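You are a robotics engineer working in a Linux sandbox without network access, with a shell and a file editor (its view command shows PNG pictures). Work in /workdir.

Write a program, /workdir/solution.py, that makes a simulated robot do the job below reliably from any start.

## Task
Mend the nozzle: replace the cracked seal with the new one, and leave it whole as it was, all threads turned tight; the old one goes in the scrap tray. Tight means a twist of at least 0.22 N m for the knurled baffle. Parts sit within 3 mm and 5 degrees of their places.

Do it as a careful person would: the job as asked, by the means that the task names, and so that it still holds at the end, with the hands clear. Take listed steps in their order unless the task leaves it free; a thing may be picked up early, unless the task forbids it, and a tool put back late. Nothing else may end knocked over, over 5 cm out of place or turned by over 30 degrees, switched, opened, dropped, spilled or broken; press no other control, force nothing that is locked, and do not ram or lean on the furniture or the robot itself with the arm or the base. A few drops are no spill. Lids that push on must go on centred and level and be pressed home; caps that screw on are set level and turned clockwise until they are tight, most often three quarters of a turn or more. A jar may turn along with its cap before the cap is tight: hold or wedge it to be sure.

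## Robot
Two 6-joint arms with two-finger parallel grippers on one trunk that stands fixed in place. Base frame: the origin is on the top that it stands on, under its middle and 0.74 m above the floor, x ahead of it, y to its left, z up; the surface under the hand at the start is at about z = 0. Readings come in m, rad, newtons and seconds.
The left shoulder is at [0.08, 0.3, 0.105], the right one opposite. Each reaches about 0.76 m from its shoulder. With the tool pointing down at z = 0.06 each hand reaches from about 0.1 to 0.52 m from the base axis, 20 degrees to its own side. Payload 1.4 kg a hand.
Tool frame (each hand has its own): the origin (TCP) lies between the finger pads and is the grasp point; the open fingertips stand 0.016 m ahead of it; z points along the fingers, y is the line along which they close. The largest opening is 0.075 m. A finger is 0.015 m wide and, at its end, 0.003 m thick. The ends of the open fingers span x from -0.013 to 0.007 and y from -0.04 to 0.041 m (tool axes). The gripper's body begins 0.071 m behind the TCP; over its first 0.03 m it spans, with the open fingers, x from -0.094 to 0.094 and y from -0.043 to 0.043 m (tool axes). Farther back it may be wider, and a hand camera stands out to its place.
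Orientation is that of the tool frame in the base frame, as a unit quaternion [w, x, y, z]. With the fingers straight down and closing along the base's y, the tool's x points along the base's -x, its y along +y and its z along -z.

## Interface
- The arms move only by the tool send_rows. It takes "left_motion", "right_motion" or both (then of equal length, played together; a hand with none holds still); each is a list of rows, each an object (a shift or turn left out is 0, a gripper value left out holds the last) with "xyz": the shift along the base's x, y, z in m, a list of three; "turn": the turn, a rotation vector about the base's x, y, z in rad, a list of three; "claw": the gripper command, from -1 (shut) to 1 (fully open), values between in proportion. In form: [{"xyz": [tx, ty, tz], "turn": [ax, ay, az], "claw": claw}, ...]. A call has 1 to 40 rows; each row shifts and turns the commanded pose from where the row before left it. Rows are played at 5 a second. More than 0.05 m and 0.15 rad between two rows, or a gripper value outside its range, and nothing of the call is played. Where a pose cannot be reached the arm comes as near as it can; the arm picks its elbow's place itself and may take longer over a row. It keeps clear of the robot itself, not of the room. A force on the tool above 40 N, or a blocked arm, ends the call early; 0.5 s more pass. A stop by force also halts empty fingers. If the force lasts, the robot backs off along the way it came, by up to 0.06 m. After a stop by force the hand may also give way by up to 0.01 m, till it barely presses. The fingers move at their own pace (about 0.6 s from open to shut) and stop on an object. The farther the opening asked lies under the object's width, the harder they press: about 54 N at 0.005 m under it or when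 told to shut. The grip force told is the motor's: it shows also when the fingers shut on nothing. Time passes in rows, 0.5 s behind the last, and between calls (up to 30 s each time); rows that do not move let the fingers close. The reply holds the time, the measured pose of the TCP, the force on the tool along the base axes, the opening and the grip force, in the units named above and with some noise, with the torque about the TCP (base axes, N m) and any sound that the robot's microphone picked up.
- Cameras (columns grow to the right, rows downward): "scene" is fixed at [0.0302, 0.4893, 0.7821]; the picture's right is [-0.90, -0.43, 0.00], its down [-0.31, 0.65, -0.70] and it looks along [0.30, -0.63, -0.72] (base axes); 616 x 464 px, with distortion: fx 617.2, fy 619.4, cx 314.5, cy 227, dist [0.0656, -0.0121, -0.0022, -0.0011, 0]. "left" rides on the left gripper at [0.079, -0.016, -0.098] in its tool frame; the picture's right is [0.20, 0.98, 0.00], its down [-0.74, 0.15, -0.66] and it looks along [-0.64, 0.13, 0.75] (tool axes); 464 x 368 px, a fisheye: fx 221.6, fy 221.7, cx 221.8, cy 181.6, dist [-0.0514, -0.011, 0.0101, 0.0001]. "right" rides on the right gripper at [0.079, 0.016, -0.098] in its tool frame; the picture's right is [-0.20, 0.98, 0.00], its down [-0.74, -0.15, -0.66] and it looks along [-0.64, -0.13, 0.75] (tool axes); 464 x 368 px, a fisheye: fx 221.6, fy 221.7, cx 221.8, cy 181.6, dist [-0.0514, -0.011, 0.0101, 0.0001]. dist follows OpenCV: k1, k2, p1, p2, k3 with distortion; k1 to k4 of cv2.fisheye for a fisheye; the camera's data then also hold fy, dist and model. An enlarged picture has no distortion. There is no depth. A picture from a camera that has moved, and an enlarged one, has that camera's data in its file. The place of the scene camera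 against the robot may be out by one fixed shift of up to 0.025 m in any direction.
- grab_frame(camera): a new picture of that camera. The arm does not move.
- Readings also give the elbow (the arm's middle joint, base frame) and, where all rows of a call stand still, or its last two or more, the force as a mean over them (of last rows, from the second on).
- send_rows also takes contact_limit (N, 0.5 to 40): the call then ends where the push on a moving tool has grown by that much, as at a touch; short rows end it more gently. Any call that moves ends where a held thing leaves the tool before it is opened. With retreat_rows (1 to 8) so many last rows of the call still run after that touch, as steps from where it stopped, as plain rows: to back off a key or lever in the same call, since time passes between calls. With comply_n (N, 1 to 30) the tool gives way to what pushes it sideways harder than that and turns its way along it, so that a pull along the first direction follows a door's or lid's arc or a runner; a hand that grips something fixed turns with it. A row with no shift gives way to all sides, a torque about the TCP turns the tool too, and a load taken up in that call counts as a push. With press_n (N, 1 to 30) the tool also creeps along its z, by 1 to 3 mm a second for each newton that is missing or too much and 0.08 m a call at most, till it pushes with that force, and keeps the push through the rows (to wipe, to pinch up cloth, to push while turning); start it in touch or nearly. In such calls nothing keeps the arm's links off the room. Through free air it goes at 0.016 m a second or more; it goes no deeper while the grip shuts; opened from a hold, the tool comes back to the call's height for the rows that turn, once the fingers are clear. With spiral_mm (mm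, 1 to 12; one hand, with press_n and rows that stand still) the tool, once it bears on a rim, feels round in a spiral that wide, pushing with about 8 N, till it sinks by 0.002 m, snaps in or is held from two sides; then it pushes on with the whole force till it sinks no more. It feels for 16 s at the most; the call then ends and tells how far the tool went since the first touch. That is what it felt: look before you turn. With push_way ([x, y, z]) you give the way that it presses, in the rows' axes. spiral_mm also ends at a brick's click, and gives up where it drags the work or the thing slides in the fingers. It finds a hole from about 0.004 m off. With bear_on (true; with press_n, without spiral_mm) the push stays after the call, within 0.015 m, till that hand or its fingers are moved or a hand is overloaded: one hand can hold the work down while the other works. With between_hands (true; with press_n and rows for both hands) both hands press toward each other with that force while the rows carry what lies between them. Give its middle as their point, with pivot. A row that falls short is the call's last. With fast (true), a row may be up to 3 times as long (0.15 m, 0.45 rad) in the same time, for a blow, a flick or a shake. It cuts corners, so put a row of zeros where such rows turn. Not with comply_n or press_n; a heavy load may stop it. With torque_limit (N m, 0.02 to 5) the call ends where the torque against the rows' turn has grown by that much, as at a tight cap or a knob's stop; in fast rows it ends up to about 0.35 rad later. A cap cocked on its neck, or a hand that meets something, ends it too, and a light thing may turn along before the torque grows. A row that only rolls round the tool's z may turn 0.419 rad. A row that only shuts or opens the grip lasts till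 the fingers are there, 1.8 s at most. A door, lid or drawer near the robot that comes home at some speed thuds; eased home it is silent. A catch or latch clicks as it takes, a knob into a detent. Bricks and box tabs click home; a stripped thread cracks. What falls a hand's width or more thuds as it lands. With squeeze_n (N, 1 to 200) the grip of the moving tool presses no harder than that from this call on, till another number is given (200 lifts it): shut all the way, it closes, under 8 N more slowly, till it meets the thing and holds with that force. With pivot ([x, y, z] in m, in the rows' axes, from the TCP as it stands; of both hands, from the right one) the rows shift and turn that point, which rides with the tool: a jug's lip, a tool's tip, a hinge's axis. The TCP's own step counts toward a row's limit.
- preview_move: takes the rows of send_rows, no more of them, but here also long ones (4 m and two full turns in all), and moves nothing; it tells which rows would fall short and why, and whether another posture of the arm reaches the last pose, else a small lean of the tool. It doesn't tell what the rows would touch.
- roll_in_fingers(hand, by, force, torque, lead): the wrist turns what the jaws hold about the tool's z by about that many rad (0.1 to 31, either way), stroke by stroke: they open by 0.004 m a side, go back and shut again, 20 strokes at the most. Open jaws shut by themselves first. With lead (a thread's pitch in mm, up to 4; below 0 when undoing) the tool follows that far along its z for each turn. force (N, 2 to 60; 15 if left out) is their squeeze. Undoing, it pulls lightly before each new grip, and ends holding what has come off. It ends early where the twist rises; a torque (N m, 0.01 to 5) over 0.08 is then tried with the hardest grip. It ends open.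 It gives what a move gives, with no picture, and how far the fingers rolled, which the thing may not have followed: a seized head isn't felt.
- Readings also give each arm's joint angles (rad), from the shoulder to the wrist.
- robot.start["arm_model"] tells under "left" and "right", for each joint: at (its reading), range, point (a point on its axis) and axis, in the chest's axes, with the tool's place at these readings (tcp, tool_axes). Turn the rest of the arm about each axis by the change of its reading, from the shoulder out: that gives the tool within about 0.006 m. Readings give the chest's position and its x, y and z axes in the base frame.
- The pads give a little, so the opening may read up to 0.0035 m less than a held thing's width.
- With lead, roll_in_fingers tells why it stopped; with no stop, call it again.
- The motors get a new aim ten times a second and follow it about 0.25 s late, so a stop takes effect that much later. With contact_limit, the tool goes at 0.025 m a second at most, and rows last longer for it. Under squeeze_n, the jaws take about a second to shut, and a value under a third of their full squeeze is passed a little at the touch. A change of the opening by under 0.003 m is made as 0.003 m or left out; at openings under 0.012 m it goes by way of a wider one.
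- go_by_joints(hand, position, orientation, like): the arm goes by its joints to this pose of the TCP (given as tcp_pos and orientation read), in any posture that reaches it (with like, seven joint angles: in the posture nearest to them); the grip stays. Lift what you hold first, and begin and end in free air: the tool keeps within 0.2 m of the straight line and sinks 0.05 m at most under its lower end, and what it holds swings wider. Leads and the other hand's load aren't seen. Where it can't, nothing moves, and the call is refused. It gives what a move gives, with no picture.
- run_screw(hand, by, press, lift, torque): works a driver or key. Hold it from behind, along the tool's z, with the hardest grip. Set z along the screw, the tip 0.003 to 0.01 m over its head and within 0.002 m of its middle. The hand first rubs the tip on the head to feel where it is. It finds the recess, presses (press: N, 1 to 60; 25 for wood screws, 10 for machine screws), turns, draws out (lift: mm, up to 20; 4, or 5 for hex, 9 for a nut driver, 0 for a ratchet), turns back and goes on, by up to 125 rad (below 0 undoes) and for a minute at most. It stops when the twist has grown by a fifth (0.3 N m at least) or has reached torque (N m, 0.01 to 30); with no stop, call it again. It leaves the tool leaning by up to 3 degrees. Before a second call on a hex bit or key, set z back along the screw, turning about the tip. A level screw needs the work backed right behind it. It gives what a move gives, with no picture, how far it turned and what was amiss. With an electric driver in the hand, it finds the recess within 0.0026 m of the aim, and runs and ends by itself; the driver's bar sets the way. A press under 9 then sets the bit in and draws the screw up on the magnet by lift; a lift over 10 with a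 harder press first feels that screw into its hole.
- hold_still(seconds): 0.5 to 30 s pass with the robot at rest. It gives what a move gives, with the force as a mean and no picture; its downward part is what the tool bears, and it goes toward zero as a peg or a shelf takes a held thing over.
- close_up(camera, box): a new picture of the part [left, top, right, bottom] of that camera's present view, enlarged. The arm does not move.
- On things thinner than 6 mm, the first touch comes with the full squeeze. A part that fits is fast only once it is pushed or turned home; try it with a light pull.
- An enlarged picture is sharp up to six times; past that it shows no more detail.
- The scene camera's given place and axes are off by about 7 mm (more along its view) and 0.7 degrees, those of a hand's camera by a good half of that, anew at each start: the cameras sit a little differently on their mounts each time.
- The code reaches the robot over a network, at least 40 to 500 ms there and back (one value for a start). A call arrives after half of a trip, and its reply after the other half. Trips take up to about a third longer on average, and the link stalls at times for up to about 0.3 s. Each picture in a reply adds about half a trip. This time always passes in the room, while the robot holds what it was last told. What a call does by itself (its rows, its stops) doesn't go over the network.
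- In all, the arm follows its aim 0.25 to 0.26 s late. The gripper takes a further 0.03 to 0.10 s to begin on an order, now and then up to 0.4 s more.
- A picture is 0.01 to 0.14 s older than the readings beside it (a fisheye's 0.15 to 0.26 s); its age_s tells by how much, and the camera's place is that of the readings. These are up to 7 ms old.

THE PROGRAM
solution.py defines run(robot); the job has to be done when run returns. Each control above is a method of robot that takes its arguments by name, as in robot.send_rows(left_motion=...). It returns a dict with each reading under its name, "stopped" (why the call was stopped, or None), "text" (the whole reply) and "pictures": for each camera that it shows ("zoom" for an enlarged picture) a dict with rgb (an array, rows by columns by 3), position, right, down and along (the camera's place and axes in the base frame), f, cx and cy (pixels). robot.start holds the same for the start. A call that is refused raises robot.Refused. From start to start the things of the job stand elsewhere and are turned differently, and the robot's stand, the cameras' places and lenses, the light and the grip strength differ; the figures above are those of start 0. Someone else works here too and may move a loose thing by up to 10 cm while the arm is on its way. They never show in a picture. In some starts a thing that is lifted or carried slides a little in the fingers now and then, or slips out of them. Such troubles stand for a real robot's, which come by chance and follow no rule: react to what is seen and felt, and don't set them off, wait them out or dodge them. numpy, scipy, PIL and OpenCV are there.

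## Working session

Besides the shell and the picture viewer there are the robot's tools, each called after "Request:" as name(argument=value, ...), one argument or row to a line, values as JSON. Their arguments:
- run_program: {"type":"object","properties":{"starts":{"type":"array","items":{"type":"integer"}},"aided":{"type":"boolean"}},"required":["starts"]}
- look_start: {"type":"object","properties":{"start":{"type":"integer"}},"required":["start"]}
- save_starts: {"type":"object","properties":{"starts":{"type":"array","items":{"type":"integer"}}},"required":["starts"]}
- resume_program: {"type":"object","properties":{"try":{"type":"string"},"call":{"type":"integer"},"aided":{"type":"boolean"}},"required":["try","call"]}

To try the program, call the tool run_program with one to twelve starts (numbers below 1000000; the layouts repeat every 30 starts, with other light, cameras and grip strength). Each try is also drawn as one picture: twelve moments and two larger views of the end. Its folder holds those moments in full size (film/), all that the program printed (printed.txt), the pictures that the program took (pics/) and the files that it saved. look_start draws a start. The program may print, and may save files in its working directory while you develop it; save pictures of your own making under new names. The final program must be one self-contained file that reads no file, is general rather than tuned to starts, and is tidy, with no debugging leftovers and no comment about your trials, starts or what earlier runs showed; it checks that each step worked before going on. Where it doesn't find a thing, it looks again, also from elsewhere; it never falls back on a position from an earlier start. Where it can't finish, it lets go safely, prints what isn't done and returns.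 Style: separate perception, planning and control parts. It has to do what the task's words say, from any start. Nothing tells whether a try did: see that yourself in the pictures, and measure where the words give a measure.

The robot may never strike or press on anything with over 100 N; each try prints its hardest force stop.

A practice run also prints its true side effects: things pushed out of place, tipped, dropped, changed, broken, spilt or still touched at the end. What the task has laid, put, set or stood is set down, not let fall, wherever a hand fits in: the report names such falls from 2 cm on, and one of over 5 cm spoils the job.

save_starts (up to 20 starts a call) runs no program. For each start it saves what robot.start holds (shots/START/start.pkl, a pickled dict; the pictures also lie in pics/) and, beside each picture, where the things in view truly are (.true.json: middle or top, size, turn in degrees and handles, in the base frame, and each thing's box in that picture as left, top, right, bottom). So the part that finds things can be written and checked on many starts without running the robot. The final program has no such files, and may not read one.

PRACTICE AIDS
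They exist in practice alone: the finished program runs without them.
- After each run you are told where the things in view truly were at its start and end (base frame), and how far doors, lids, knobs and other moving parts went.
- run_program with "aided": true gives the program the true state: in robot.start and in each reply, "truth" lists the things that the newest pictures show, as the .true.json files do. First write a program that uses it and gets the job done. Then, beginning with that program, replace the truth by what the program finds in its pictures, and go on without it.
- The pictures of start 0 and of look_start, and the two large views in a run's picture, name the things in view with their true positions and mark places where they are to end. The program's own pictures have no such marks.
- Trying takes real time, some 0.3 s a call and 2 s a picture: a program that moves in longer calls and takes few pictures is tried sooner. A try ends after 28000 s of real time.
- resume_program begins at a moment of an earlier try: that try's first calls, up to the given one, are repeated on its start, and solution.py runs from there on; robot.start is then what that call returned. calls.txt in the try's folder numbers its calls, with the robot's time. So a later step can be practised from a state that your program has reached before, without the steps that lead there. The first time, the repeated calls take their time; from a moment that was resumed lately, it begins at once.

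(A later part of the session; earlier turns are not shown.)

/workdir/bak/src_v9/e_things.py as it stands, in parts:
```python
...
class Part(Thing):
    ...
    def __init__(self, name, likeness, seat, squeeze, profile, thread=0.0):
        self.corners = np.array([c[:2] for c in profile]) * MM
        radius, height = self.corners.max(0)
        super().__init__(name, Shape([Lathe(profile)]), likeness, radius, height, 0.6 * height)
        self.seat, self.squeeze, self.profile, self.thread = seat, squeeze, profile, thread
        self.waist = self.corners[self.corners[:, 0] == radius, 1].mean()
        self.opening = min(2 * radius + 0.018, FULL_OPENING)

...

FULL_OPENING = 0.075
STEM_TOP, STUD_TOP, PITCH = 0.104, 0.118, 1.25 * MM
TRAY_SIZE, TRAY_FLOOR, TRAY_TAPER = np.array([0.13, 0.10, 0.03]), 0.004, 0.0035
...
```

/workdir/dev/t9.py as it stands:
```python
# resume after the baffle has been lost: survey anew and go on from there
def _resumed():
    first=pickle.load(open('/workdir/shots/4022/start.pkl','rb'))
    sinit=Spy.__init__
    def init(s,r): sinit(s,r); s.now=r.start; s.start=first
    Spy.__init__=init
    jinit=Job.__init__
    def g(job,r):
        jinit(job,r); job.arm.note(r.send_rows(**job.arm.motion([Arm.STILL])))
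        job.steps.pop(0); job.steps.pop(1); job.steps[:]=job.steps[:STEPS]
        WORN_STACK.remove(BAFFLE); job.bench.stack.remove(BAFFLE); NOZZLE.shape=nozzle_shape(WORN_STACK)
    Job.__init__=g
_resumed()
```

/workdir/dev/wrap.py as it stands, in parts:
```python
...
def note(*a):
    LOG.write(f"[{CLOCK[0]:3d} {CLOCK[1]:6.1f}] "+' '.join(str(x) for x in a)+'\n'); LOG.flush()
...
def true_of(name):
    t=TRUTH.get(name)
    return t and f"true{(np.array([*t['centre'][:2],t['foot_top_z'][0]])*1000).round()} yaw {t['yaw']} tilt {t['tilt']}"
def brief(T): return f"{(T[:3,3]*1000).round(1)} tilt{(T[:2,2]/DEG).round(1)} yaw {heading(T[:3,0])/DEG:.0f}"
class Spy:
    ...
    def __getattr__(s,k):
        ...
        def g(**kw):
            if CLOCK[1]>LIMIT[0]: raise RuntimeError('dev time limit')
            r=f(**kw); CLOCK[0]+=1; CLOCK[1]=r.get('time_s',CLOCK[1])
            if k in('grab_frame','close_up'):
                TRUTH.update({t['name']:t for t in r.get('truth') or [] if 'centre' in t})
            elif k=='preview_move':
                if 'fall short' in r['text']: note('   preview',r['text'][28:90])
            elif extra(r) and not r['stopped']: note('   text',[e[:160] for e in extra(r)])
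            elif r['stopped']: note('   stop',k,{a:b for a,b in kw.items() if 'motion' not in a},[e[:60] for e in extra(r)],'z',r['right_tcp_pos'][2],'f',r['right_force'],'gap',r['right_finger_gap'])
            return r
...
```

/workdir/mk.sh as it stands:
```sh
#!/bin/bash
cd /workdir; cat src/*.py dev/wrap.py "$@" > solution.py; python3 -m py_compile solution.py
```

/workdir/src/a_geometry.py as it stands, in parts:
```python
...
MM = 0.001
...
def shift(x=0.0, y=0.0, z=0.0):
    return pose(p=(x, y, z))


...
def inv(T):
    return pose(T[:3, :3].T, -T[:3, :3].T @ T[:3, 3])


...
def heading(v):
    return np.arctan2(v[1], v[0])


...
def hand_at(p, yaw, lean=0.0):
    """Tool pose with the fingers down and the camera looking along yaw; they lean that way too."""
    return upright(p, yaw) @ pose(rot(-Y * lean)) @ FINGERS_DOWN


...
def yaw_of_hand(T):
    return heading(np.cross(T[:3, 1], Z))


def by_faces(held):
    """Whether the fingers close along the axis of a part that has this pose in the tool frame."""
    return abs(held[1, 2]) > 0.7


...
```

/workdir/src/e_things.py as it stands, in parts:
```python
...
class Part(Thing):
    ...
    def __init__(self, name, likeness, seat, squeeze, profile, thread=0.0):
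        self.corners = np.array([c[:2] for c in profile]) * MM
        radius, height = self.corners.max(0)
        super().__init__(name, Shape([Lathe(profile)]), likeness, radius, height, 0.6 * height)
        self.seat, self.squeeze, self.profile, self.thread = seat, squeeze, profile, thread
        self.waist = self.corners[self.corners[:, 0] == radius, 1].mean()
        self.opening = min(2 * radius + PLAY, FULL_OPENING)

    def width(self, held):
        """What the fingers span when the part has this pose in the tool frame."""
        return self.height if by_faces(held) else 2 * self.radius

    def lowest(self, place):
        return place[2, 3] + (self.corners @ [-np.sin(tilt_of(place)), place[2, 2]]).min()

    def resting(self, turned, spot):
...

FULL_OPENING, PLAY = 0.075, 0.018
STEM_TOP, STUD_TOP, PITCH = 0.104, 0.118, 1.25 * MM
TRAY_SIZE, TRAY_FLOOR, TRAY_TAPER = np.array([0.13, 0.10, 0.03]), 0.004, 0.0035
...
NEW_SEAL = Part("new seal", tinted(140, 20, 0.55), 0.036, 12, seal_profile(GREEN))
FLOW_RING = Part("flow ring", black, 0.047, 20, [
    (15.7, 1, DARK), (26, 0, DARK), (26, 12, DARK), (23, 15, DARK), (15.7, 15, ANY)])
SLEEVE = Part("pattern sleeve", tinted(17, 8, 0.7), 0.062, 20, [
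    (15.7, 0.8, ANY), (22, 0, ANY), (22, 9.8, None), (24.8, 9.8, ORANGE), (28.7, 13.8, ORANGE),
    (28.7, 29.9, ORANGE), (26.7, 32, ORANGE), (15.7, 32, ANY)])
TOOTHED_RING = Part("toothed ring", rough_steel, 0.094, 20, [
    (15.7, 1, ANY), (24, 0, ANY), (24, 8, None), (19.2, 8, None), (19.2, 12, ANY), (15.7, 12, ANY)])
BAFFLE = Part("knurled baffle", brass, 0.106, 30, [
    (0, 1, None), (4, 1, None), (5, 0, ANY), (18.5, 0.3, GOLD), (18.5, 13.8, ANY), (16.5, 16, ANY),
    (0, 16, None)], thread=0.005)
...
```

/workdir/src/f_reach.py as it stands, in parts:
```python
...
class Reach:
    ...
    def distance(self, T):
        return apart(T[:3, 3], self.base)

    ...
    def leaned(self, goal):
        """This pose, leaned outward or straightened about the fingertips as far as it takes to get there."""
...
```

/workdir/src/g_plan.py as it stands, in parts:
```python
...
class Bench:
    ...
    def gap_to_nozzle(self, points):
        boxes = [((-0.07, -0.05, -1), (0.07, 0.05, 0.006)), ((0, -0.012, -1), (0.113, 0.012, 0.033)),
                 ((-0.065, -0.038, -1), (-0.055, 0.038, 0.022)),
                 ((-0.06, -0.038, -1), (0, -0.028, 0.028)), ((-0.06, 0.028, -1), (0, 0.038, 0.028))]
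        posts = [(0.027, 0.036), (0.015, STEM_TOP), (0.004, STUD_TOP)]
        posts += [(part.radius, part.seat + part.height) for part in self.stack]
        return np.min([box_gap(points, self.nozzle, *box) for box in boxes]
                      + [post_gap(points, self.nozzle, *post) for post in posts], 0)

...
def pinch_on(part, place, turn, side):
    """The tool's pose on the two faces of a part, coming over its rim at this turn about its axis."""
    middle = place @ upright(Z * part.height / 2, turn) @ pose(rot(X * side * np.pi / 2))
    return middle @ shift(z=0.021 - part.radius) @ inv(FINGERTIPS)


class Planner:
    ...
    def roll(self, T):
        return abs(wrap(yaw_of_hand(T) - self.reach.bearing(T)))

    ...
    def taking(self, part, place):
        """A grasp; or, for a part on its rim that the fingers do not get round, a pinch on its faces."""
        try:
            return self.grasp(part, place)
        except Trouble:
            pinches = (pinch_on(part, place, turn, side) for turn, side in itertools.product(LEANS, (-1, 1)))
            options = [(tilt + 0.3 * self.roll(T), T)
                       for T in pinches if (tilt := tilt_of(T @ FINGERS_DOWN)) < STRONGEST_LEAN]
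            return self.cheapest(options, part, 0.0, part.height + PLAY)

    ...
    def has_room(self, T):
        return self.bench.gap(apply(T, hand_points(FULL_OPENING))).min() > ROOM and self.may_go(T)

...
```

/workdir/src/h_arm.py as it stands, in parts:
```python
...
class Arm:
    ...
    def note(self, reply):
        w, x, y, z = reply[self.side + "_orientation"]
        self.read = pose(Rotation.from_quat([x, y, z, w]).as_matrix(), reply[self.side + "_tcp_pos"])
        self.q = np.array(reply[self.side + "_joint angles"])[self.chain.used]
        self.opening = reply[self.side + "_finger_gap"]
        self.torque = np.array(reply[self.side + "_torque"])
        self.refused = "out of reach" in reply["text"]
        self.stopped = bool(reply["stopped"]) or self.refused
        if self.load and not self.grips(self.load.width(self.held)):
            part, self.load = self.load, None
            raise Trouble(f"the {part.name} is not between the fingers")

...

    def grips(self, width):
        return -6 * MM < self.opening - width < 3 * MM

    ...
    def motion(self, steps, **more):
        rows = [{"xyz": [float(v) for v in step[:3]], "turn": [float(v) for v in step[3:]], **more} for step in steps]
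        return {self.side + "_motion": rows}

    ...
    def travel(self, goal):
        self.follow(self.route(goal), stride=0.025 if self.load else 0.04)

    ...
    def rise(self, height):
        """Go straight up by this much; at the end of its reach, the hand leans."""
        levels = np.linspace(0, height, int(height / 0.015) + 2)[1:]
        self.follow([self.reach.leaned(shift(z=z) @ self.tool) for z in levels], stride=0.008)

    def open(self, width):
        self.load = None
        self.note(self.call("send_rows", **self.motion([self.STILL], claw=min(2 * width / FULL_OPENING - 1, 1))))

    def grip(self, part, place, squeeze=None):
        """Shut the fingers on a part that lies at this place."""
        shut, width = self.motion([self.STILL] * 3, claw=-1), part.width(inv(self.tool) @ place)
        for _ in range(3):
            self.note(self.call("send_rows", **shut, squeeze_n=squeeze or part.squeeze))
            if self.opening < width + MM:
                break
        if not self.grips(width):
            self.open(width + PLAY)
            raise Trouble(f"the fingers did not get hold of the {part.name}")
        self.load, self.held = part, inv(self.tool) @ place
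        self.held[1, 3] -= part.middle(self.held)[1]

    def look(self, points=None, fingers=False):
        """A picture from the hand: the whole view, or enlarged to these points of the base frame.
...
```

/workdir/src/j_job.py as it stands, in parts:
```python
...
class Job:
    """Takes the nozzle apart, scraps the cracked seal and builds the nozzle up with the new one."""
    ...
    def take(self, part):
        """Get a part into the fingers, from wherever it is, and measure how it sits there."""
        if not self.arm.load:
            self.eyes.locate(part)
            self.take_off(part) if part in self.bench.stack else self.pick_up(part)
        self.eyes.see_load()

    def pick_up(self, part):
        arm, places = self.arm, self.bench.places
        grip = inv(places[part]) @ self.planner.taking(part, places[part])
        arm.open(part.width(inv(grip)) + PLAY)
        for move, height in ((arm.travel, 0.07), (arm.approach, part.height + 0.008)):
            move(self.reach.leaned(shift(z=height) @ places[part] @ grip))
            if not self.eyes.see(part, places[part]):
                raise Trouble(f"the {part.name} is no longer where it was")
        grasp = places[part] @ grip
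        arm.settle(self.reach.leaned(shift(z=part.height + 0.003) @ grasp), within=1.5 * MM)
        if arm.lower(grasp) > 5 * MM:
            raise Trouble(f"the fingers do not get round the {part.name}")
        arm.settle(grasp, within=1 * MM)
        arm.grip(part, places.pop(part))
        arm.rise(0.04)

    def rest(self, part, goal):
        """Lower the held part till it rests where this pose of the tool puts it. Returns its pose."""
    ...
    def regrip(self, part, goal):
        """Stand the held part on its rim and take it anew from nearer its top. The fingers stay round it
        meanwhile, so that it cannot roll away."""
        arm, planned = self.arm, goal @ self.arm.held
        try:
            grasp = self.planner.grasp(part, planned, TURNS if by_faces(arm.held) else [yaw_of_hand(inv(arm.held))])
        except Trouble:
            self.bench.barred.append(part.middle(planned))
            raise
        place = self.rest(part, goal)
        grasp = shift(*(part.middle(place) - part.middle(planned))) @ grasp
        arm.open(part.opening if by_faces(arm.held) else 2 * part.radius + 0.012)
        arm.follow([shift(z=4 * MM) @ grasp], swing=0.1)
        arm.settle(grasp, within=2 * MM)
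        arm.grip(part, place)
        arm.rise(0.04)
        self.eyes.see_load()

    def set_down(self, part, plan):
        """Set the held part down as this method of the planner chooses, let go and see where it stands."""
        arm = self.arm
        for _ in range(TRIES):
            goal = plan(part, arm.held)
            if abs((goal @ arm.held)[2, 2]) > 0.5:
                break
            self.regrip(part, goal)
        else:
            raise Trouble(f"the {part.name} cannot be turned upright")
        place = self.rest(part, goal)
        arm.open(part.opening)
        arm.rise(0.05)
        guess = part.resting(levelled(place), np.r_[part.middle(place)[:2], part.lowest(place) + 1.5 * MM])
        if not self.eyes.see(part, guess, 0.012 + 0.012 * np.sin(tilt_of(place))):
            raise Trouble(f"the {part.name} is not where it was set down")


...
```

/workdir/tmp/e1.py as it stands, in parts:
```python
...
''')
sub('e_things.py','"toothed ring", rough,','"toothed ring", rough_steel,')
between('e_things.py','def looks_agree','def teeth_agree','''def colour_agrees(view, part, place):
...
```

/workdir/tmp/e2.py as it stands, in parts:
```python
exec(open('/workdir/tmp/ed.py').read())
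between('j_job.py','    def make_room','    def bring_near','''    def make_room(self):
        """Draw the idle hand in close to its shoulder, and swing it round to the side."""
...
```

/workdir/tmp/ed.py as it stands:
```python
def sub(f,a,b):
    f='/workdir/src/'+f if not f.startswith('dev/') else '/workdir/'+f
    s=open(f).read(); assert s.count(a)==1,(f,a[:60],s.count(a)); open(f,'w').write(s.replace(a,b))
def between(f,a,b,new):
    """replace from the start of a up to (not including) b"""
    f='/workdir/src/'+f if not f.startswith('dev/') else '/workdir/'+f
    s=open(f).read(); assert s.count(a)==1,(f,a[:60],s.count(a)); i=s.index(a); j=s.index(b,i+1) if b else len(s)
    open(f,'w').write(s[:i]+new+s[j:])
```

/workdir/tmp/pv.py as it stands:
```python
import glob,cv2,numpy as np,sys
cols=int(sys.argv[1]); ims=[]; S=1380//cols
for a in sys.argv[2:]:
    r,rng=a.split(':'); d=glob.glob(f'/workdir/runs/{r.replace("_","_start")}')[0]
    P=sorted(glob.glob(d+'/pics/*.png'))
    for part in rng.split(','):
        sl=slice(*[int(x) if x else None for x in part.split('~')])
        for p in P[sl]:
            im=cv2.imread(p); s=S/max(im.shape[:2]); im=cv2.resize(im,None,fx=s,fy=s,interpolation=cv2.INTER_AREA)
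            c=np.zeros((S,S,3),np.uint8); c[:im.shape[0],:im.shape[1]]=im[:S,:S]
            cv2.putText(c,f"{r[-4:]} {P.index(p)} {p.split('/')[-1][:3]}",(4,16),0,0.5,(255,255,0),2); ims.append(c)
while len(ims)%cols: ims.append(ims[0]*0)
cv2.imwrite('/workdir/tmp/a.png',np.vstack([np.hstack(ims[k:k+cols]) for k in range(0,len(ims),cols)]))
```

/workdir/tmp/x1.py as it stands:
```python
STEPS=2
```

```bash
cd /workdir && sed -n '/dq \[/,$p' runs/051_start4022/dev.txt | cut -c1-210; python tmp/pv.py 4 051_4022:-12~
```

```text
[ 31  247.5]    dq [ 0.01  1.67  0.42 -2.43 -0.62  1.94] nozzle [279.2 -61.4   0.7] tilt[0. 0.] yaw -91 true[280. -65.  47.] yaw -90.0 tilt 0 leaflet [415.7  45.1   0.7] tilt[0. 0.] yaw -11 true[502.  30.   0.]
[ 31  247.5] == put_aside knurled baffle
[ 34  251.3]    fit #14 nozzle 0.52 [276.8 -61.3   0.3] tilt[ 0.1 -0.1] yaw -91 T0 
[ 34  251.3]    fit #14 knurled baffle 0.13 [277.8 -61.4 102.4] tilt[0.6 0.2] yaw -91 T1 true[421. 162.  -6.] yaw -110.0 tilt 90
[ 35  251.3]    fit #15 knurled baffle 0.56 [274.9 -62.1  96.1] tilt[2.4 1.5] yaw 0 T3 true[421. 162.  -6.] yaw -110.0 tilt 90
[ 36  251.3] == find knurled baffle
[ 40  274.0]    fit #18 knurled baffle 0.59 [409.3 173.   20. ] tilt[ 53.9 -19.5] yaw 159 T91 true[421. 162.  -6.] yaw -110.0 tilt 90
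[ 40  274.0] == pick_up knurled baffle
[ 41  274.0]    plan 42 cpu 0.3 [414.4 162.9  30.9] tilt[-10.3 -31.2] yaw 69
[ 44  293.7]    fit #19 knurled baffle 0.72 [412.8 176.4  15.6] tilt[ 53.  -21.7] yaw -21 T89 true[421. 162.  -6.] yaw -110.0 tilt 90
[ 46  295.5]    fit #20 knurled baffle 0.73 [408.4 174.3  17.5] tilt[ 52.7 -22.6] yaw -19 T90 true[421. 162.  -6.] yaw -110.0 tilt 90
[ 51  301.4]    stop send_rows {'fast': False, 'contact_limit': 12} ['stopped in row 5 (right hand): the force on the tool changed'] z 0.0361 f [-0.7, 0.9, -0.4] gap 0.0352
[ 53  303.7] short 0.1  p[410.9 164.9  28.8] tilt[12.8 30.2] yaw 66.9 f[ 0.2  1.8 13.4] tq[-0.09 -0.3  -0.12] gap 35.0 gf 0.0
[ 58  309.6] grip       p[413.6 162.6  26.7] tilt[13.6 29.8] yaw 66.6 f[-1.8 -2.5 -0.3] tq[ 0.1  -0.03  0.  ] gap 15.8 gf 26.7
[ 60  311.6]    fit #21 knurled baffle 0.77 [411.1 171.9  58.5] tilt[ 50.9 -26.3] yaw -34 T87 true[421. 162.  36.] yaw -118.0 tilt 88
[ 60  311.6]    held [  2.2   6.4 -12.3] tilt[ -2.3 -57.1] yaw -177
[ 60  311.6] == set_down knurled baffle
[ 61  311.6] == regrip knurled baffle
[ 62  311.6]    plan 26 cpu 0.2 [254.8  70.7  23.5] tilt[ 27.3 -12.6] yaw 144
[ 65  321.3] short 2.0  p[249.7  70.6  28.8] tilt[ 0.1 -0.2] yaw 59.8 f[4.2 6.2 8.3] tq[0.02 0.05 0.04] gap 15.8 gf 26.7
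[ 67  327.5]    stop send_rows {'fast': False} ['stops so far: 1, the hardest at 50 N', 'stopped in row 14 (right hand): the force on the tool passed'] z 0.0487 f [-3.3, -2.7, 0.5] gap 0.0548
[ 67  327.5] !! regrip the arm was stopped on its way gap 0.0548
[ 67  327.5] == get_clear knurled baffle
[ 68  328.2]    text ['stops so far: 1, the hardest at 50 N']
[ 69  331.9]    text ['stops so far: 1, the hardest at 50 N']
[ 69  331.9] == put_aside knurled baffle
[ 71  335.0]    text ['stops so far: 1, the hardest at 50 N']
[ 72  335.0]    fit #23 nozzle 0.50 [277.3 -61.5   0.7] tilt[ 0.4 -0.4] yaw -91 T1 
[ 72  335.0]    fit #23 knurled baffle 0.14 [278.4 -62.5 102.9] tilt[ 0.6 -0.5] yaw -91 T1 true[246.  47.  -7.] yaw -79.0 tilt 90
[ 73  335.0]    fit #24 knurled baffle 0.61 [276.4 -65.9  94.6] tilt[4.  6.5] yaw 23 T8 true[246.  47.  -7.] yaw -79.0 tilt 90
[ 74  335.0] == find knurled baffle
[ 76  358.7]    text ['stops so far: 1, the hardest at 50 N']
[ 78  358.7]    fit #27 knurled baffle 0.67 [233.7  52.2  19.9] tilt[56.5  9.6] yaw -176 T91 true[246.  47.  -7.] yaw -79.0 tilt 90
[ 78  358.7] == pick_up knurled baffle
[ 80  373.9]    text ['stops so far: 1, the hardest at 50 N']
[ 81  377.2]    text ['stops so far: 1, the hardest at 50 N']
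[ 82  377.2]    fit #28 knurled baffle 0.68 [231.3  49.5  18.1] tilt[56.4  9.9] yaw -174 T91 true[246.  47.  -7.] yaw -79.0 tilt 90
[ 83  379.1]    text ['stops so far: 1, the hardest at 50 N']
[ 84  379.1]    fit #29 knurled baffle 0.73 [229.2  47.8  17.9] tilt[56.4 10. ] yaw -174 T91 true[246.  47.  -7.] yaw -79.0 tilt 90
[ 85  380.4]    text ['stops so far: 1, the hardest at 50 N']
[ 86  381.3]    text ['stops so far: 1, the hardest at 50 N']
[ 87  382.9]    text ['stops so far: 1, the hardest at 50 N']
[ 88  383.9]    text ['stops so far: 1, the hardest at 50 N']
[ 88  383.9] short -0.9 p[236.3  48.2  23. ] tilt[-10.7  -1.7] yaw 9.8 f[-2.  -1.2 -0.2] tq[-0.04  0.02 -0.01] gap 54.8 gf 0.0 stops so far: 1, the hardest at 50 N
[ 89  385.9]    text ['stops so far: 1, the hardest at 50 N']
[ 89  385.9] grip       p[236.   49.3  23.3] tilt[-10.7  -1.7] yaw 9.9 f[-4.2 -7.1 -0.1] tq[0.06 0.04 0.05] gap 36.4 gf 27.9 stops so far: 1, the hardest at 50 N
[ 90  387.9]    text ['stops so far: 1, the hardest at 50 N']
[ 91  387.9]    fit #30 knurled baffle 0.73 [231.   49.3  52.6] tilt[56.4 10.2] yaw -173 T91 true[248.  47.  25.] yaw -79.0 tilt 90
[ 91  387.9]    held [-6.7 -0.1 -5.6] tilt[56.5  0.3] yaw -1
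[ 91  387.9] == set_down knurled baffle
[ 92  387.9]    plan 3542 cpu 0.1 [249.9  68.5  17.9] tilt[-21.9 -38. ] yaw 60
[ 93  393.6]    text ['stops so far: 1, the hardest at 50 N']
[ 94  394.8]    text ['stops so far: 1, the hardest at 50 N']
[ 95  397.0]    text ['stops so far: 1, the hardest at 50 N']
[ 96  398.4]    text ['stops so far: 1, the hardest at 50 N']
[ 97  399.8]    text ['stops so far: 1, the hardest at 50 N']
[ 97  399.8] short 8.1  p[250.9  67.9  24.6] tilt[22.2 38. ] yaw 59.8 f[ 0.4  1.  -2.5] tq[ 0.06 -0.05 -0.05] gap 36.0 gf 28.9 stops so far: 1, the hardest at 50 N
[ 98  400.9]    text ['stops so far: 1, the hardest at 50 N']
[ 99  403.4]    text ['stops so far: 1, the hardest at 50 N']
[100  403.4]    fit #31 knurled baffle 0.78 [254.9  79.    7.4] tilt[ 0.7 -0.6] yaw 60 T1 true[263.  74.   0.] yaw -69.0 tilt 0
[100  403.4] == withdraw
[100  403.4] == get_clear
[101  407.0]    text ['stops so far: 1, the hardest at 50 N']
[102  413.1]    text ['stops so far: 1, the hardest at 50 N']
```

View /workdir/tmp/a.png

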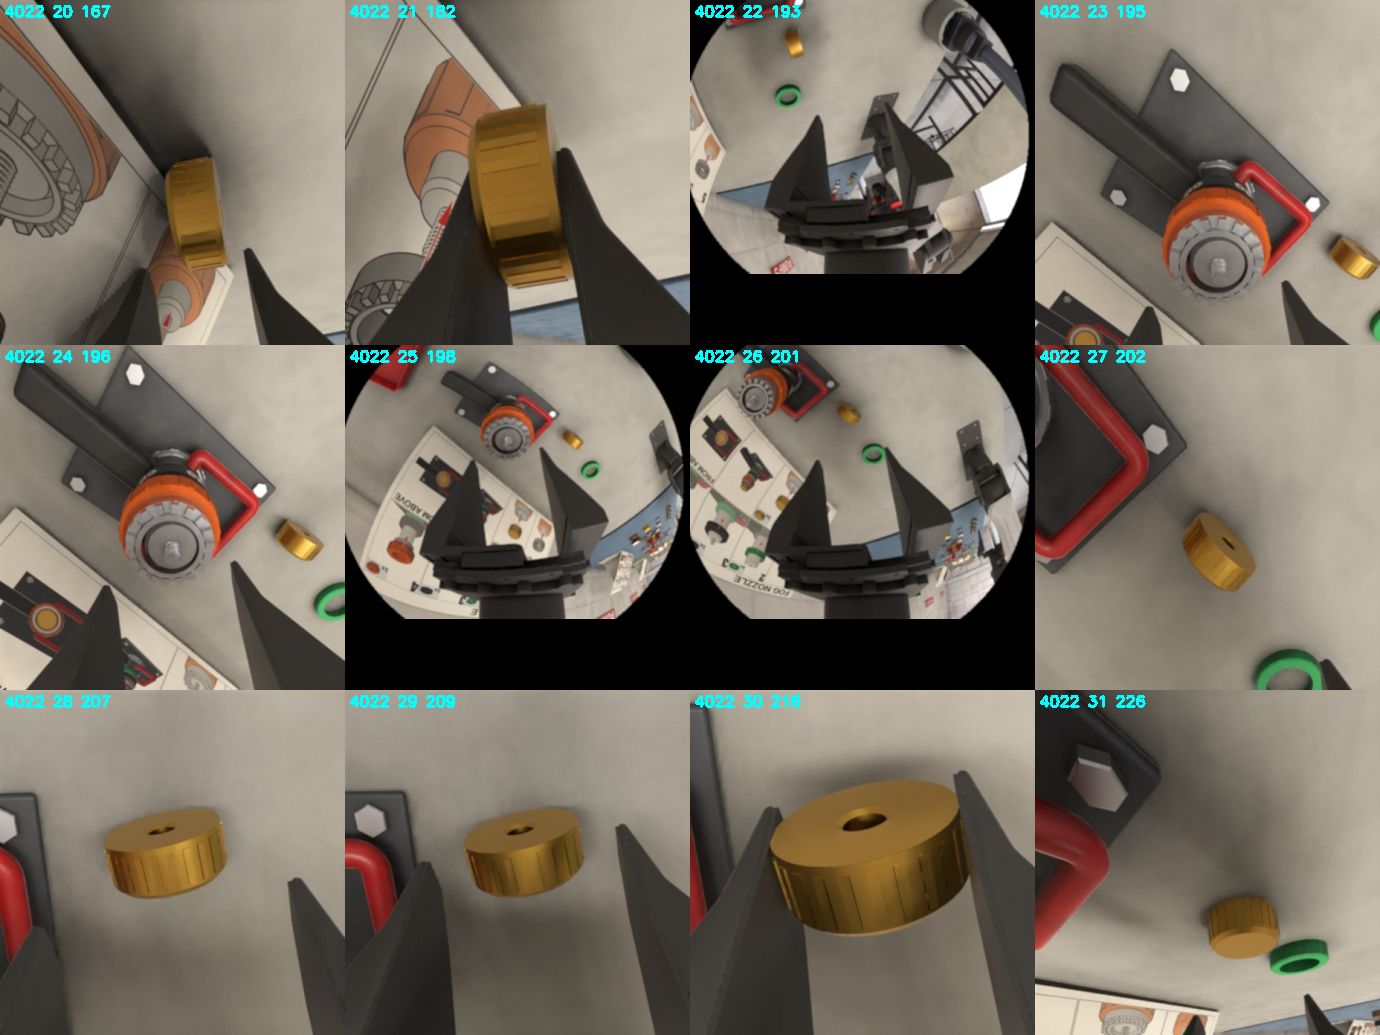

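```bash
cd /workdir && cat > tmp/e.py <<'E'
import sys; sys.path.insert(0,'/workdir/tmp')
from ed import *
sub('j_job.py','''TURNS if by_faces(arm.held) else [yaw_of_hand(inv(arm.held))]''','''[yaw_of_hand(inv(arm.held))]''')
sub('j_job.py','''part.opening if by_faces(arm.held) else 2 * part.radius + 0.012''','''2 * part.radius + 0.012''')
sub('j_job.py','''    def set_down(self, part, plan):''','''    def change_pinch(self, part, goal):
        """Stand a part that is held by its faces where there is room round it, and take it anew."""
        self.bench.places[part] = self.rest(part, goal)
        self.arm.open(part.height + PLAY)
        self.arm.rise(0.05)
        self.take(part)

    def set_down(self, part, plan):''')
sub('j_job.py','''            self.regrip(part, goal)
''','''            self.change_pinch(part, goal) if by_faces(arm.held) else self.regrip(part, goal)
''')
E
python tmp/e.py && awk 'length>120' src/*.py
sed -i "s/elif extra(r) and not r\['stopped'\]: note/elif [e for e in extra(r) if 'stops so far' not in e] and not r['stopped']: note/" dev/wrap.py
./mk.sh dev/t9.py tmp/x1.py
cat > dev/t10.py <<'E'
# let parts fall near the leaflet's foot, with a flick, and have them brought back to a parking spot
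LIMIT[0]=2600
def _drops():
    jinit=Job.__init__
    def throw(job,part):
        arm,b=job.arm,job.bench
        rng=np.random.default_rng(int(abs(arm.q.sum())*1e6))
        job.take(part)
        for _ in range(30):
            spot=b.leaflet@shift(-rng.uniform(0.0,0.03),rng.uniform(-.19,.19),0)
            if job.reach.distance(spot)>.58: continue
            try: T=job.reach.leaned(hand_at(spot[:3,3]+Z*rng.uniform(.07,.1),heading(b.leaflet[:3,0])+rng.uniform(-.5,.5),rng.uniform(.4,.8)))
            except Trouble: continue
            if job.planner.has_room(T) and job.planner.roll(T)<1.7: break
        else:
            note('>>>> no place to drop'); job.set_down(part,job.planner.parking); return
        arm.travel(T); arm.open(FULL_OPENING); arm.rise(.05)
        arm.robot.hold_still(seconds=3); arm.look()
        note('>>>> dropped',part.name,brief(spot),true_of(part.name))
    def fetch(job,part):
        job.take(part); job.set_down(part,job.planner.parking)
    def g(job,r):
        jinit(job,r); del job.steps[2:]
        for part in (NEW_SEAL,BAFFLE,BAFFLE,TOOTHED_RING,TOOTHED_RING,SLEEVE,FLOW_RING,FLOW_RING):
            job.steps+=[('throw '+part.name,lambda p:throw(job,p),part),('fetch '+part.name,lambda p:fetch(job,p),part)]
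    Job.__init__=g
_drops()
E
```

```text
(no output)
```

Request:
resume_program(
  try="048_start4022",
  call=90,
  aided=true,
)

```text
start 4022: the program ran to its end; ended at 755 s after 281 calls; force stops 0; side effects: none; picture: runs/052_start4022/film.png
truly, at the start (base frame, m): new seal middle [0.267, 0.148, 0.006], turned -107.0 degrees; flow ring middle [0.28, -0.065, 0.054], turned -90.0 degrees; pattern sleeve middle [0.28, -0.065, 0.078], turned -90.0 degrees; toothed ring middle [0.28, -0.065, 0.1], turned -90.0 degrees; knurled baffle middle [0.28, -0.065, 0.114], turned -90.0 degrees; cracked seal middle [0.28, -0.065, 0.042], turned -90.0 degrees; scrap tray top [0.285, -0.305, 0.004], turned -90.0 degrees; scrap tray middle [0.285, -0.305, 0.015], turned -90.0 degrees; leaflet middle [0.501, 0.031, 0.133], turned -101.0 degrees
truly, at the end (base frame, m): new seal middle [0.267, 0.148, 0.006], turned -107.0 degrees; flow ring middle [0.28, -0.065, 0.054], turned -90.0 degrees; pattern sleeve middle [0.28, -0.065, 0.078], turned -90.0 degrees; toothed ring middle [0.28, -0.065, 0.1], turned -90.0 degrees; knurled baffle middle [0.421, 0.162, 0.018], turned -110.0 degrees; cracked seal middle [0.28, -0.065, 0.041], turned -90.0 degrees; scrap tray top [0.285, -0.305, 0.004], turned -90.0 degrees; scrap tray middle [0.285, -0.305, 0.015], turned -90.0 degrees; gauge rest middle [0.325, 0.8, 0.01], turned -90.0 degrees; leaflet middle [0.502, 0.03, 0.133], turned -101.0 degrees
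Trying to take off the knurled baffle: there is no room for the hand with the knurled baffle.
Trying to take off the knurled baffle: there is no room for the hand with the knurled baffle.
Trying to take off the knurled baffle: there is no room for the hand with the knurled baffle.
Trying to take off the knurled baffle: there is no room for the hand with the knurled baffle.
Trying to take off the knurled baffle: there is no room for the hand with the knurled baffle.
Trying to take off the knurled baffle: there is no room for the hand with the knurled baffle.
Trying to take off the knurled baffle: there is no room for the hand with the knurled baffle.
Trying to take off the knurled baffle: there is no room for the hand with the knurled baffle.
Stopped: no way was found to take off the knurled baffle. Not done: take off the knurled baffle.
calls 281 pics 115 sim 755 cpu 212
```

```bash
cd /workdir && sed -n '/dq \[/,$p' runs/052_start4022/dev.txt | grep -v "fit #1[45]" | cut -c1-170; ./mk.sh dev/t10.py
```

```text
[ 31  242.6]    dq [ 0.    0.99  0.45 -1.86 -0.67  0.5 ] nozzle [279.1 -63.1   0. ] tilt[0. 0.] yaw -90 true[280. -65.  47.] yaw -90.0 tilt 0 leaflet [409.6  52.4   0. ] 
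[ 31  242.6] == put_aside knurled baffle
[ 36  246.5] == find knurled baffle
[ 67  308.2]    fit #27 knurled baffle 0.61 [413.7 169.9  23.1] tilt[ 54.2 -18.7] yaw 159 T90 true[421. 162.  -6.] yaw -110.0 tilt 90
[ 67  308.2] == pick_up knurled baffle
[ 67  308.2] !! pick_up there is no room for the hand with the knurled baffle gap 0.0552
[ 67  308.2] == get_clear knurled baffle
[ 69  319.9] == put_aside knurled baffle
[ 72  322.9]    fit #29 nozzle 0.50 [279.3 -63.8   0. ] tilt[-0.1 -0.1] yaw -90 T0 
[ 72  322.9]    fit #29 knurled baffle 0.14 [280.2 -63.3  99.8] tilt[0.5 0.5] yaw -90 T1 true[421. 162.  -6.] yaw -110.0 tilt 90
[ 73  322.9]    fit #30 knurled baffle 0.49 [269.7 -57.7  90.9] tilt[  4.5 -12.5] yaw -67 T13 true[421. 162.  -6.] yaw -110.0 tilt 90
[ 74  322.9] == find knurled baffle
[105  384.4]    fit #42 knurled baffle 0.61 [413.1 169.8  21. ] tilt[ 54.2 -18.6] yaw 159 T90 true[421. 162.  -6.] yaw -110.0 tilt 90
[105  384.4] == pick_up knurled baffle
[105  384.4] !! pick_up there is no room for the hand with the knurled baffle gap 0.0552
[105  384.4] == get_clear knurled baffle
[107  396.4] == put_aside knurled baffle
[110  399.5]    fit #44 nozzle 0.50 [279.6 -63.3   0.3] tilt[-0.1 -0.1] yaw -90 T0 
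[110  399.5]    fit #44 knurled baffle 0.13 [279.6 -63.5 103.2] tilt[-0.  -0.1] yaw -90 T0 true[421. 162.  -6.] yaw -110.0 tilt 90
[111  399.5]    fit #45 knurled baffle 0.57 [274.1 -64.9  94.3] tilt[9.5 4.6] yaw 23 T11 true[421. 162.  -6.] yaw -110.0 tilt 90
[112  399.5] == find knurled baffle
[143  461.3]    fit #57 knurled baffle 0.60 [412.7 170.1  22.7] tilt[ 54.2 -18.6] yaw 159 T90 true[421. 162.  -6.] yaw -110.0 tilt 90
[143  461.3] == pick_up knurled baffle
[143  461.3] !! pick_up there is no room for the hand with the knurled baffle gap 0.0552
[143  461.3] == get_clear knurled baffle
[145  472.1] == put_aside knurled baffle
[148  475.0]    fit #59 nozzle 0.49 [279.2 -64.8  -0. ] tilt[-0. -0.] yaw -90 T0 
[148  475.0]    fit #59 knurled baffle 0.11 [279.5 -65.2 103. ] tilt[ 0.1 -0.1] yaw -90 T0 true[421. 162.  -6.] yaw -110.0 tilt 90
[149  475.0]    fit #60 knurled baffle 0.56 [277.8 -67.2  94. ] tilt[3.4 6.4] yaw 23 T7 true[421. 162.  -6.] yaw -110.0 tilt 90
[150  475.0] == find knurled baffle
[181  533.9]    fit #72 knurled baffle 0.59 [413.2 170.1  21.7] tilt[ 54.2 -18.6] yaw 159 T90 true[421. 162.  -6.] yaw -110.0 tilt 90
[181  533.9] == pick_up knurled baffle
[181  533.9] !! pick_up there is no room for the hand with the knurled baffle gap 0.0552
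[181  533.9] == get_clear knurled baffle
[183  544.9] == put_aside knurled baffle
[186  548.0]    fit #74 nozzle 0.50 [279.3 -63.5   0.1] tilt[-0.1 -0.1] yaw -90 T0 
[186  548.0]    fit #74 knurled baffle 0.14 [279.6 -63.2 101.9] tilt[0.1 0.1] yaw -90 T0 true[421. 162.  -6.] yaw -110.0 tilt 90
[187  548.0]    fit #75 knurled baffle 0.59 [279.7 -66.2  94. ] tilt[-4.2  8.6] yaw 113 T10 true[421. 162.  -6.] yaw -110.0 tilt 90
[188  548.0] == find knurled baffle
[219  608.6]    fit #87 knurled baffle 0.61 [413.6 170.1  21.5] tilt[ 54.2 -18.5] yaw 156 T90 true[421. 162.  -6.] yaw -110.0 tilt 90
[219  608.6] == pick_up knurled baffle
[219  608.6] !! pick_up there is no room for the hand with the knurled baffle gap 0.0552
[219  608.6] == get_clear knurled baffle
[221  619.3] == put_aside knurled baffle
[224  622.5]    fit #89 nozzle 0.50 [279.3 -63.2   0. ] tilt[-0.1 -0.1] yaw -90 T0 
[224  622.5]    fit #89 knurled baffle 0.14 [280.2 -63.5 100.8] tilt[0.5 0. ] yaw -90 T0 true[421. 162.  -6.] yaw -110.0 tilt 90
[225  622.5]    fit #90 knurled baffle 0.67 [281.5 -65.1  90.8] tilt[-4.2  7. ] yaw 113 T8 true[421. 162.  -6.] yaw -110.0 tilt 90
[226  622.5] == find knurled baffle
[257  683.4]    fit #102 knurled baffle 0.62 [412.8 170.3  21.9] tilt[ 54.2 -18.6] yaw 172 T90 true[421. 162.  -6.] yaw -110.0 tilt 90
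[257  683.4] == pick_up knurled baffle
[257  683.4] !! pick_up there is no room for the hand with the knurled baffle gap 0.0552
[257  683.4] == get_clear knurled baffle
[259  692.4] == put_aside knurled baffle
[262  695.2]    fit #104 nozzle 0.50 [279.  -63.8   0.2] tilt[-0.  -0.1] yaw -90 T0 
[262  695.2]    fit #104 knurled baffle 0.14 [279.8 -63.4 100.6] tilt[0.5 0.3] yaw -90 T1 true[421. 162.  -6.] yaw -110.0 tilt 90
[263  695.2]    fit #105 knurled baffle 0.64 [279.1 -66.8  92.5] tilt[0.9 6.9] yaw 23 T7 true[421. 162.  -6.] yaw -110.0 tilt 90
[264  695.2] == find knurled baffle
[268  708.7]    fit #108 knurled baffle 0.61 [411.1 173.   21.1] tilt[ 54.3 -18.4] yaw 159 T90 true[421. 162.  -6.] yaw -110.0 tilt 90
[268  708.7] == pick_up knurled baffle
[268  708.7] !! pick_up there is no room for the hand with the knurled baffle gap 0.0552
[268  708.7] == get_clear knurled baffle
[270  717.7] == put_aside knurled baffle
[273  720.6]    fit #110 nozzle 0.50 [278.9 -63.9   0.3] tilt[-0.  -0.1] yaw -90 T0 
[273  720.6]    fit #110 knurled baffle 0.14 [279.7 -63.4 100.4] tilt[0.6 0.5] yaw -90 T1 true[421. 162.  -6.] yaw -110.0 tilt 90
[274  720.6]    fit #111 knurled baffle 0.52 [265.3 -57.1  92.4] tilt[ 25.7 -29.6] yaw -45 T43 true[421. 162.  -6.] yaw -110.0 tilt 90
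[275  720.6] == find knurled baffle
[279  737.2]    fit #114 knurled baffle 0.62 [410.3 172.1  22.3] tilt[ 54.3 -18.4] yaw 159 T90 true[421. 162.  -6.] yaw -110.0 tilt 90
[279  737.2] == pick_up knurled baffle
[279  737.2] !! pick_up there is no room for the hand with the knurled baffle gap 0.0552
[279  737.2] == withdraw
[279  737.2] == get_clear
```

```bash
cd /workdir && cat > tmp/e.py <<'E'
import sys; sys.path.insert(0,'/workdir/tmp')
from ed import *
sub('e_things.py','''min(2 * radius + PLAY, FULL_OPENING)''','''min(2 * radius + 0.018, FULL_OPENING)''')
sub('e_things.py','''FULL_OPENING, PLAY = 0.075, 0.018
''','''FULL_OPENING = 0.075
''')
sub('e_things.py','''        return self.height if by_faces(held) else 2 * self.radius
''','''        return self.height if by_faces(held) else 2 * self.radius

    def opening_for(self, held):
        return self.height + 0.012 if by_faces(held) else self.opening
''')
sub('h_arm.py','''        shut, width = self.motion([self.STILL] * 3, claw=-1), part.width(inv(self.tool) @ place)
''','''        shut, held = self.motion([self.STILL] * 3, claw=-1), inv(self.tool) @ place
''')
sub('h_arm.py','''            if self.opening < width + MM:
                break
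        if not self.grips(width):
            self.open(width + PLAY)''','''            if self.opening < part.width(held) + MM:
                break
        if not self.grips(part, held):
            self.open(part.opening_for(held))''')
sub('h_arm.py','''not self.grips(self.load.width(self.held)):''','''not self.grips(self.load, self.held):''')
sub('h_arm.py','''    def grips(self, width):
        return -6 * MM < self.opening - width < 3 * MM''','''    def grips(self, part, held):
        return -6 * MM < self.opening - part.width(held) < 3 * MM''')
sub('g_plan.py','part.height + PLAY)','part.height)')
sub('g_plan.py','''        """A grasp; or, for a part on its rim that the fingers do not get round, a pinch on its faces."""''','''        """A grasp; or, for a part on its rim that the fingers do not get round, a pinch on its faces.
        For that it is enough if the shut fingers have room: the hand comes down gently."""''')
sub('g_plan.py','0.021 - part.radius','0.019 - part.radius')
sub('j_job.py','part.width(inv(grip)) + PLAY','part.opening_for(inv(grip))')
sub('j_job.py','self.arm.open(part.height + PLAY)','self.arm.open(part.opening)')
E
python tmp/e.py && awk 'length>120' src/*.py; grep -n PLAY src/*.py; ./mk.sh dev/t9.py tmp/x1.py
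```

```text
(no output)
```

Request:
resume_program(
  try="048_start4022",
  call=90,
  aided=true,
)

```text
start 4022: the program ran to its end; ended at 370 s after 89 calls; force stops 0; side effects: none; picture: runs/053_start4022/film.png
truly, at the start (base frame, m): new seal middle [0.267, 0.148, 0.006], turned -107.0 degrees; flow ring middle [0.28, -0.065, 0.054], turned -90.0 degrees; pattern sleeve middle [0.28, -0.065, 0.078], turned -90.0 degrees; toothed ring middle [0.28, -0.065, 0.1], turned -90.0 degrees; knurled baffle middle [0.28, -0.065, 0.114], turned -90.0 degrees; cracked seal middle [0.28, -0.065, 0.042], turned -90.0 degrees; scrap tray top [0.285, -0.305, 0.004], turned -90.0 degrees; scrap tray middle [0.285, -0.305, 0.015], turned -90.0 degrees; leaflet middle [0.501, 0.031, 0.133], turned -101.0 degrees
truly, at the end (base frame, m): new seal middle [0.267, 0.148, 0.006], turned -107.0 degrees; flow ring middle [0.28, -0.065, 0.054], turned -90.0 degrees; pattern sleeve middle [0.28, -0.065, 0.078], turned -90.0 degrees; toothed ring middle [0.28, -0.065, 0.1], turned -90.0 degrees; knurled baffle middle [0.263, 0.068, 0.008], turned 167.0 degrees; cracked seal middle [0.28, -0.065, 0.041], turned -90.0 degrees; scrap tray top [0.285, -0.305, 0.004], turned -90.0 degrees; scrap tray middle [0.285, -0.305, 0.015], turned -90.0 degrees; gauge rest middle [0.325, 0.8, 0.01], turned -90.0 degrees; leaflet middle [0.504, 0.03, 0.133], turned -102.0 degrees
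The nozzle is mended.
calls 89 pics 26 sim 370 cpu 62
```

```bash
cd /workdir && sed -n '/dq \[/,$p' runs/053_start4022/dev.txt | grep -v "fit #1[45]" | cut -c1-150 | head -40; ./mk.sh dev/t10.py
```

```text
[ 31  242.9]    dq [ 0.    1.1   0.41 -1.88 -0.6   0.81] nozzle [279.3 -62.4   0.3] tilt[0. 0.] yaw -90 true[280. -65.  47.] yaw -90.0 tilt 0 leaflet 
[ 31  242.9] == put_aside knurled baffle
[ 36  246.6] == find knurled baffle
[ 40  266.1]    fit #18 knurled baffle 0.64 [410.5 171.7  20.6] tilt[ 54.2 -18.6] yaw 172 T91 true[421. 162.  -6.] yaw -110.0 tilt 90
[ 40  266.1] == pick_up knurled baffle
[ 41  266.1]    plan 42 cpu 0.3 [415.4 160.7  33.2] tilt[-10.2 -31.1] yaw 71
[ 44  286.8]    fit #19 knurled baffle 0.72 [414.8 174.7  15.5] tilt[ 53.4 -20.8] yaw -26 T89 true[421. 162.  -6.] yaw -110.0 tilt 90
[ 46  288.5]    fit #20 knurled baffle 0.74 [410.7 173.5  17.3] tilt[ 53.2 -21.4] yaw -29 T89 true[421. 162.  -6.] yaw -110.0 tilt 90
[ 50  293.6]    stop send_rows {'fast': False, 'contact_limit': 12} ['stopped in row 3 (right hand): the force on the tool changed'] z 0.0356 f [-3.9,
[ 51  294.8] short 1.9  p[414.4 163.1  32. ] tilt[12.6 30.6] yaw 68.0 f[-2.6 -2.7  0.5] tq[ 0.09 -0.01  0.02] gap 27.2 gf 0.0
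[ 54  298.4] grip       p[414.8 161.1  28.8] tilt[12.7 29.9] yaw 68.0 f[-7.8 -7.   0.3] tq[ 0.07 -0.01 -0.04] gap 15.8 gf 28.0
[ 56  300.4]    fit #21 knurled baffle 0.76 [412.  172.1  58.2] tilt[ 51.5 -24.9] yaw -33 T87 true[420. 163.  35.] yaw -116.0 tilt 89
[ 56  300.4]    held [  2.6   6.3 -14. ] tilt[ -2.2 -57.1] yaw -177
[ 56  300.4] == set_down knurled baffle
[ 60  308.9]    stop send_rows {'fast': False, 'contact_limit': 12} ['stopped in row 8 (right hand): the force on the tool changed'] z 0.0358 f [0.0, 
[ 61  310.2]    stop send_rows {'fast': False, 'contact_limit': 12} ['stopped in row 3 (right hand): the force on the tool changed'] z 0.036 f [-4.4, 
[ 61  310.2] short 5.9  p[249.5  70.9  34.4] tilt[-0.1  0.1] yaw 60.0 f[-4.4 -7.3 -2. ] tq[0. 0. 0.] gap 15.8 gf 28.3 stopped in row 3 (right hand): t
[ 63  314.4] == pick_up knurled baffle
[ 64  314.4]    plan 26 cpu 0.1 [254.8  70.8  25.4] tilt[ 27.3 -12.9] yaw 145
[ 67  321.0]    fit #22 knurled baffle 0.77 [237.3  65.1  19.5] tilt[ 50. -28.] yaw -120 T91 true[248.  57.  -5.] yaw -120.0 tilt 90
[ 69  322.9]    fit #23 knurled baffle 0.67 [235.8  63.2  19.3] tilt[ 50. -28.] yaw -119 T90 true[248.  57.  -5.] yaw -120.0 tilt 90
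[ 71  325.9] short 2.0  p[246.1  59.3  25.7] tilt[-30.5  12.8] yaw 150.9 f[-0.8 -0.7  2.2] tq[-0.1  -0.02 -0.05] gap 54.8 gf 0.0
[ 73  328.9] grip       p[245.6  58.2  21.9] tilt[-30.4  12.9] yaw 151.0 f[1.9 2.4 1.5] tq[-0.08  0.02 -0.02] gap 35.8 gf 28.6
[ 75  330.9]    fit #24 knurled baffle 0.67 [236.2  65.2  55.7] tilt[ 49.8 -28.2] yaw -120 T90 true[250.  58.  31.] yaw -120.0 tilt 90
[ 75  330.9]    held [ 7.6 -0.1 -8.8] tilt[-47.3   0.5] yaw 134
[ 76  330.9]    plan 6156 cpu 1.0 [250.6  72.8  17.8] tilt[-28.5  16.4] yaw 150
[ 83  353.8] short 3.8  p[251.4  73.   20.3] tilt[ 27.6 -16.4] yaw 149.4 f[0.3 1.6 0.8] tq[-0.07 -0.1  -0.06] gap 35.8 gf 27.9
[ 86  357.2]    fit #25 knurled baffle 1.00 [256.8  71.4   4.1] tilt[-0. -0.] yaw -63 T0 true[263.  68.   0.] yaw 167.0 tilt 0
[ 86  357.2] == withdraw
[ 86  357.2] == get_clear
```

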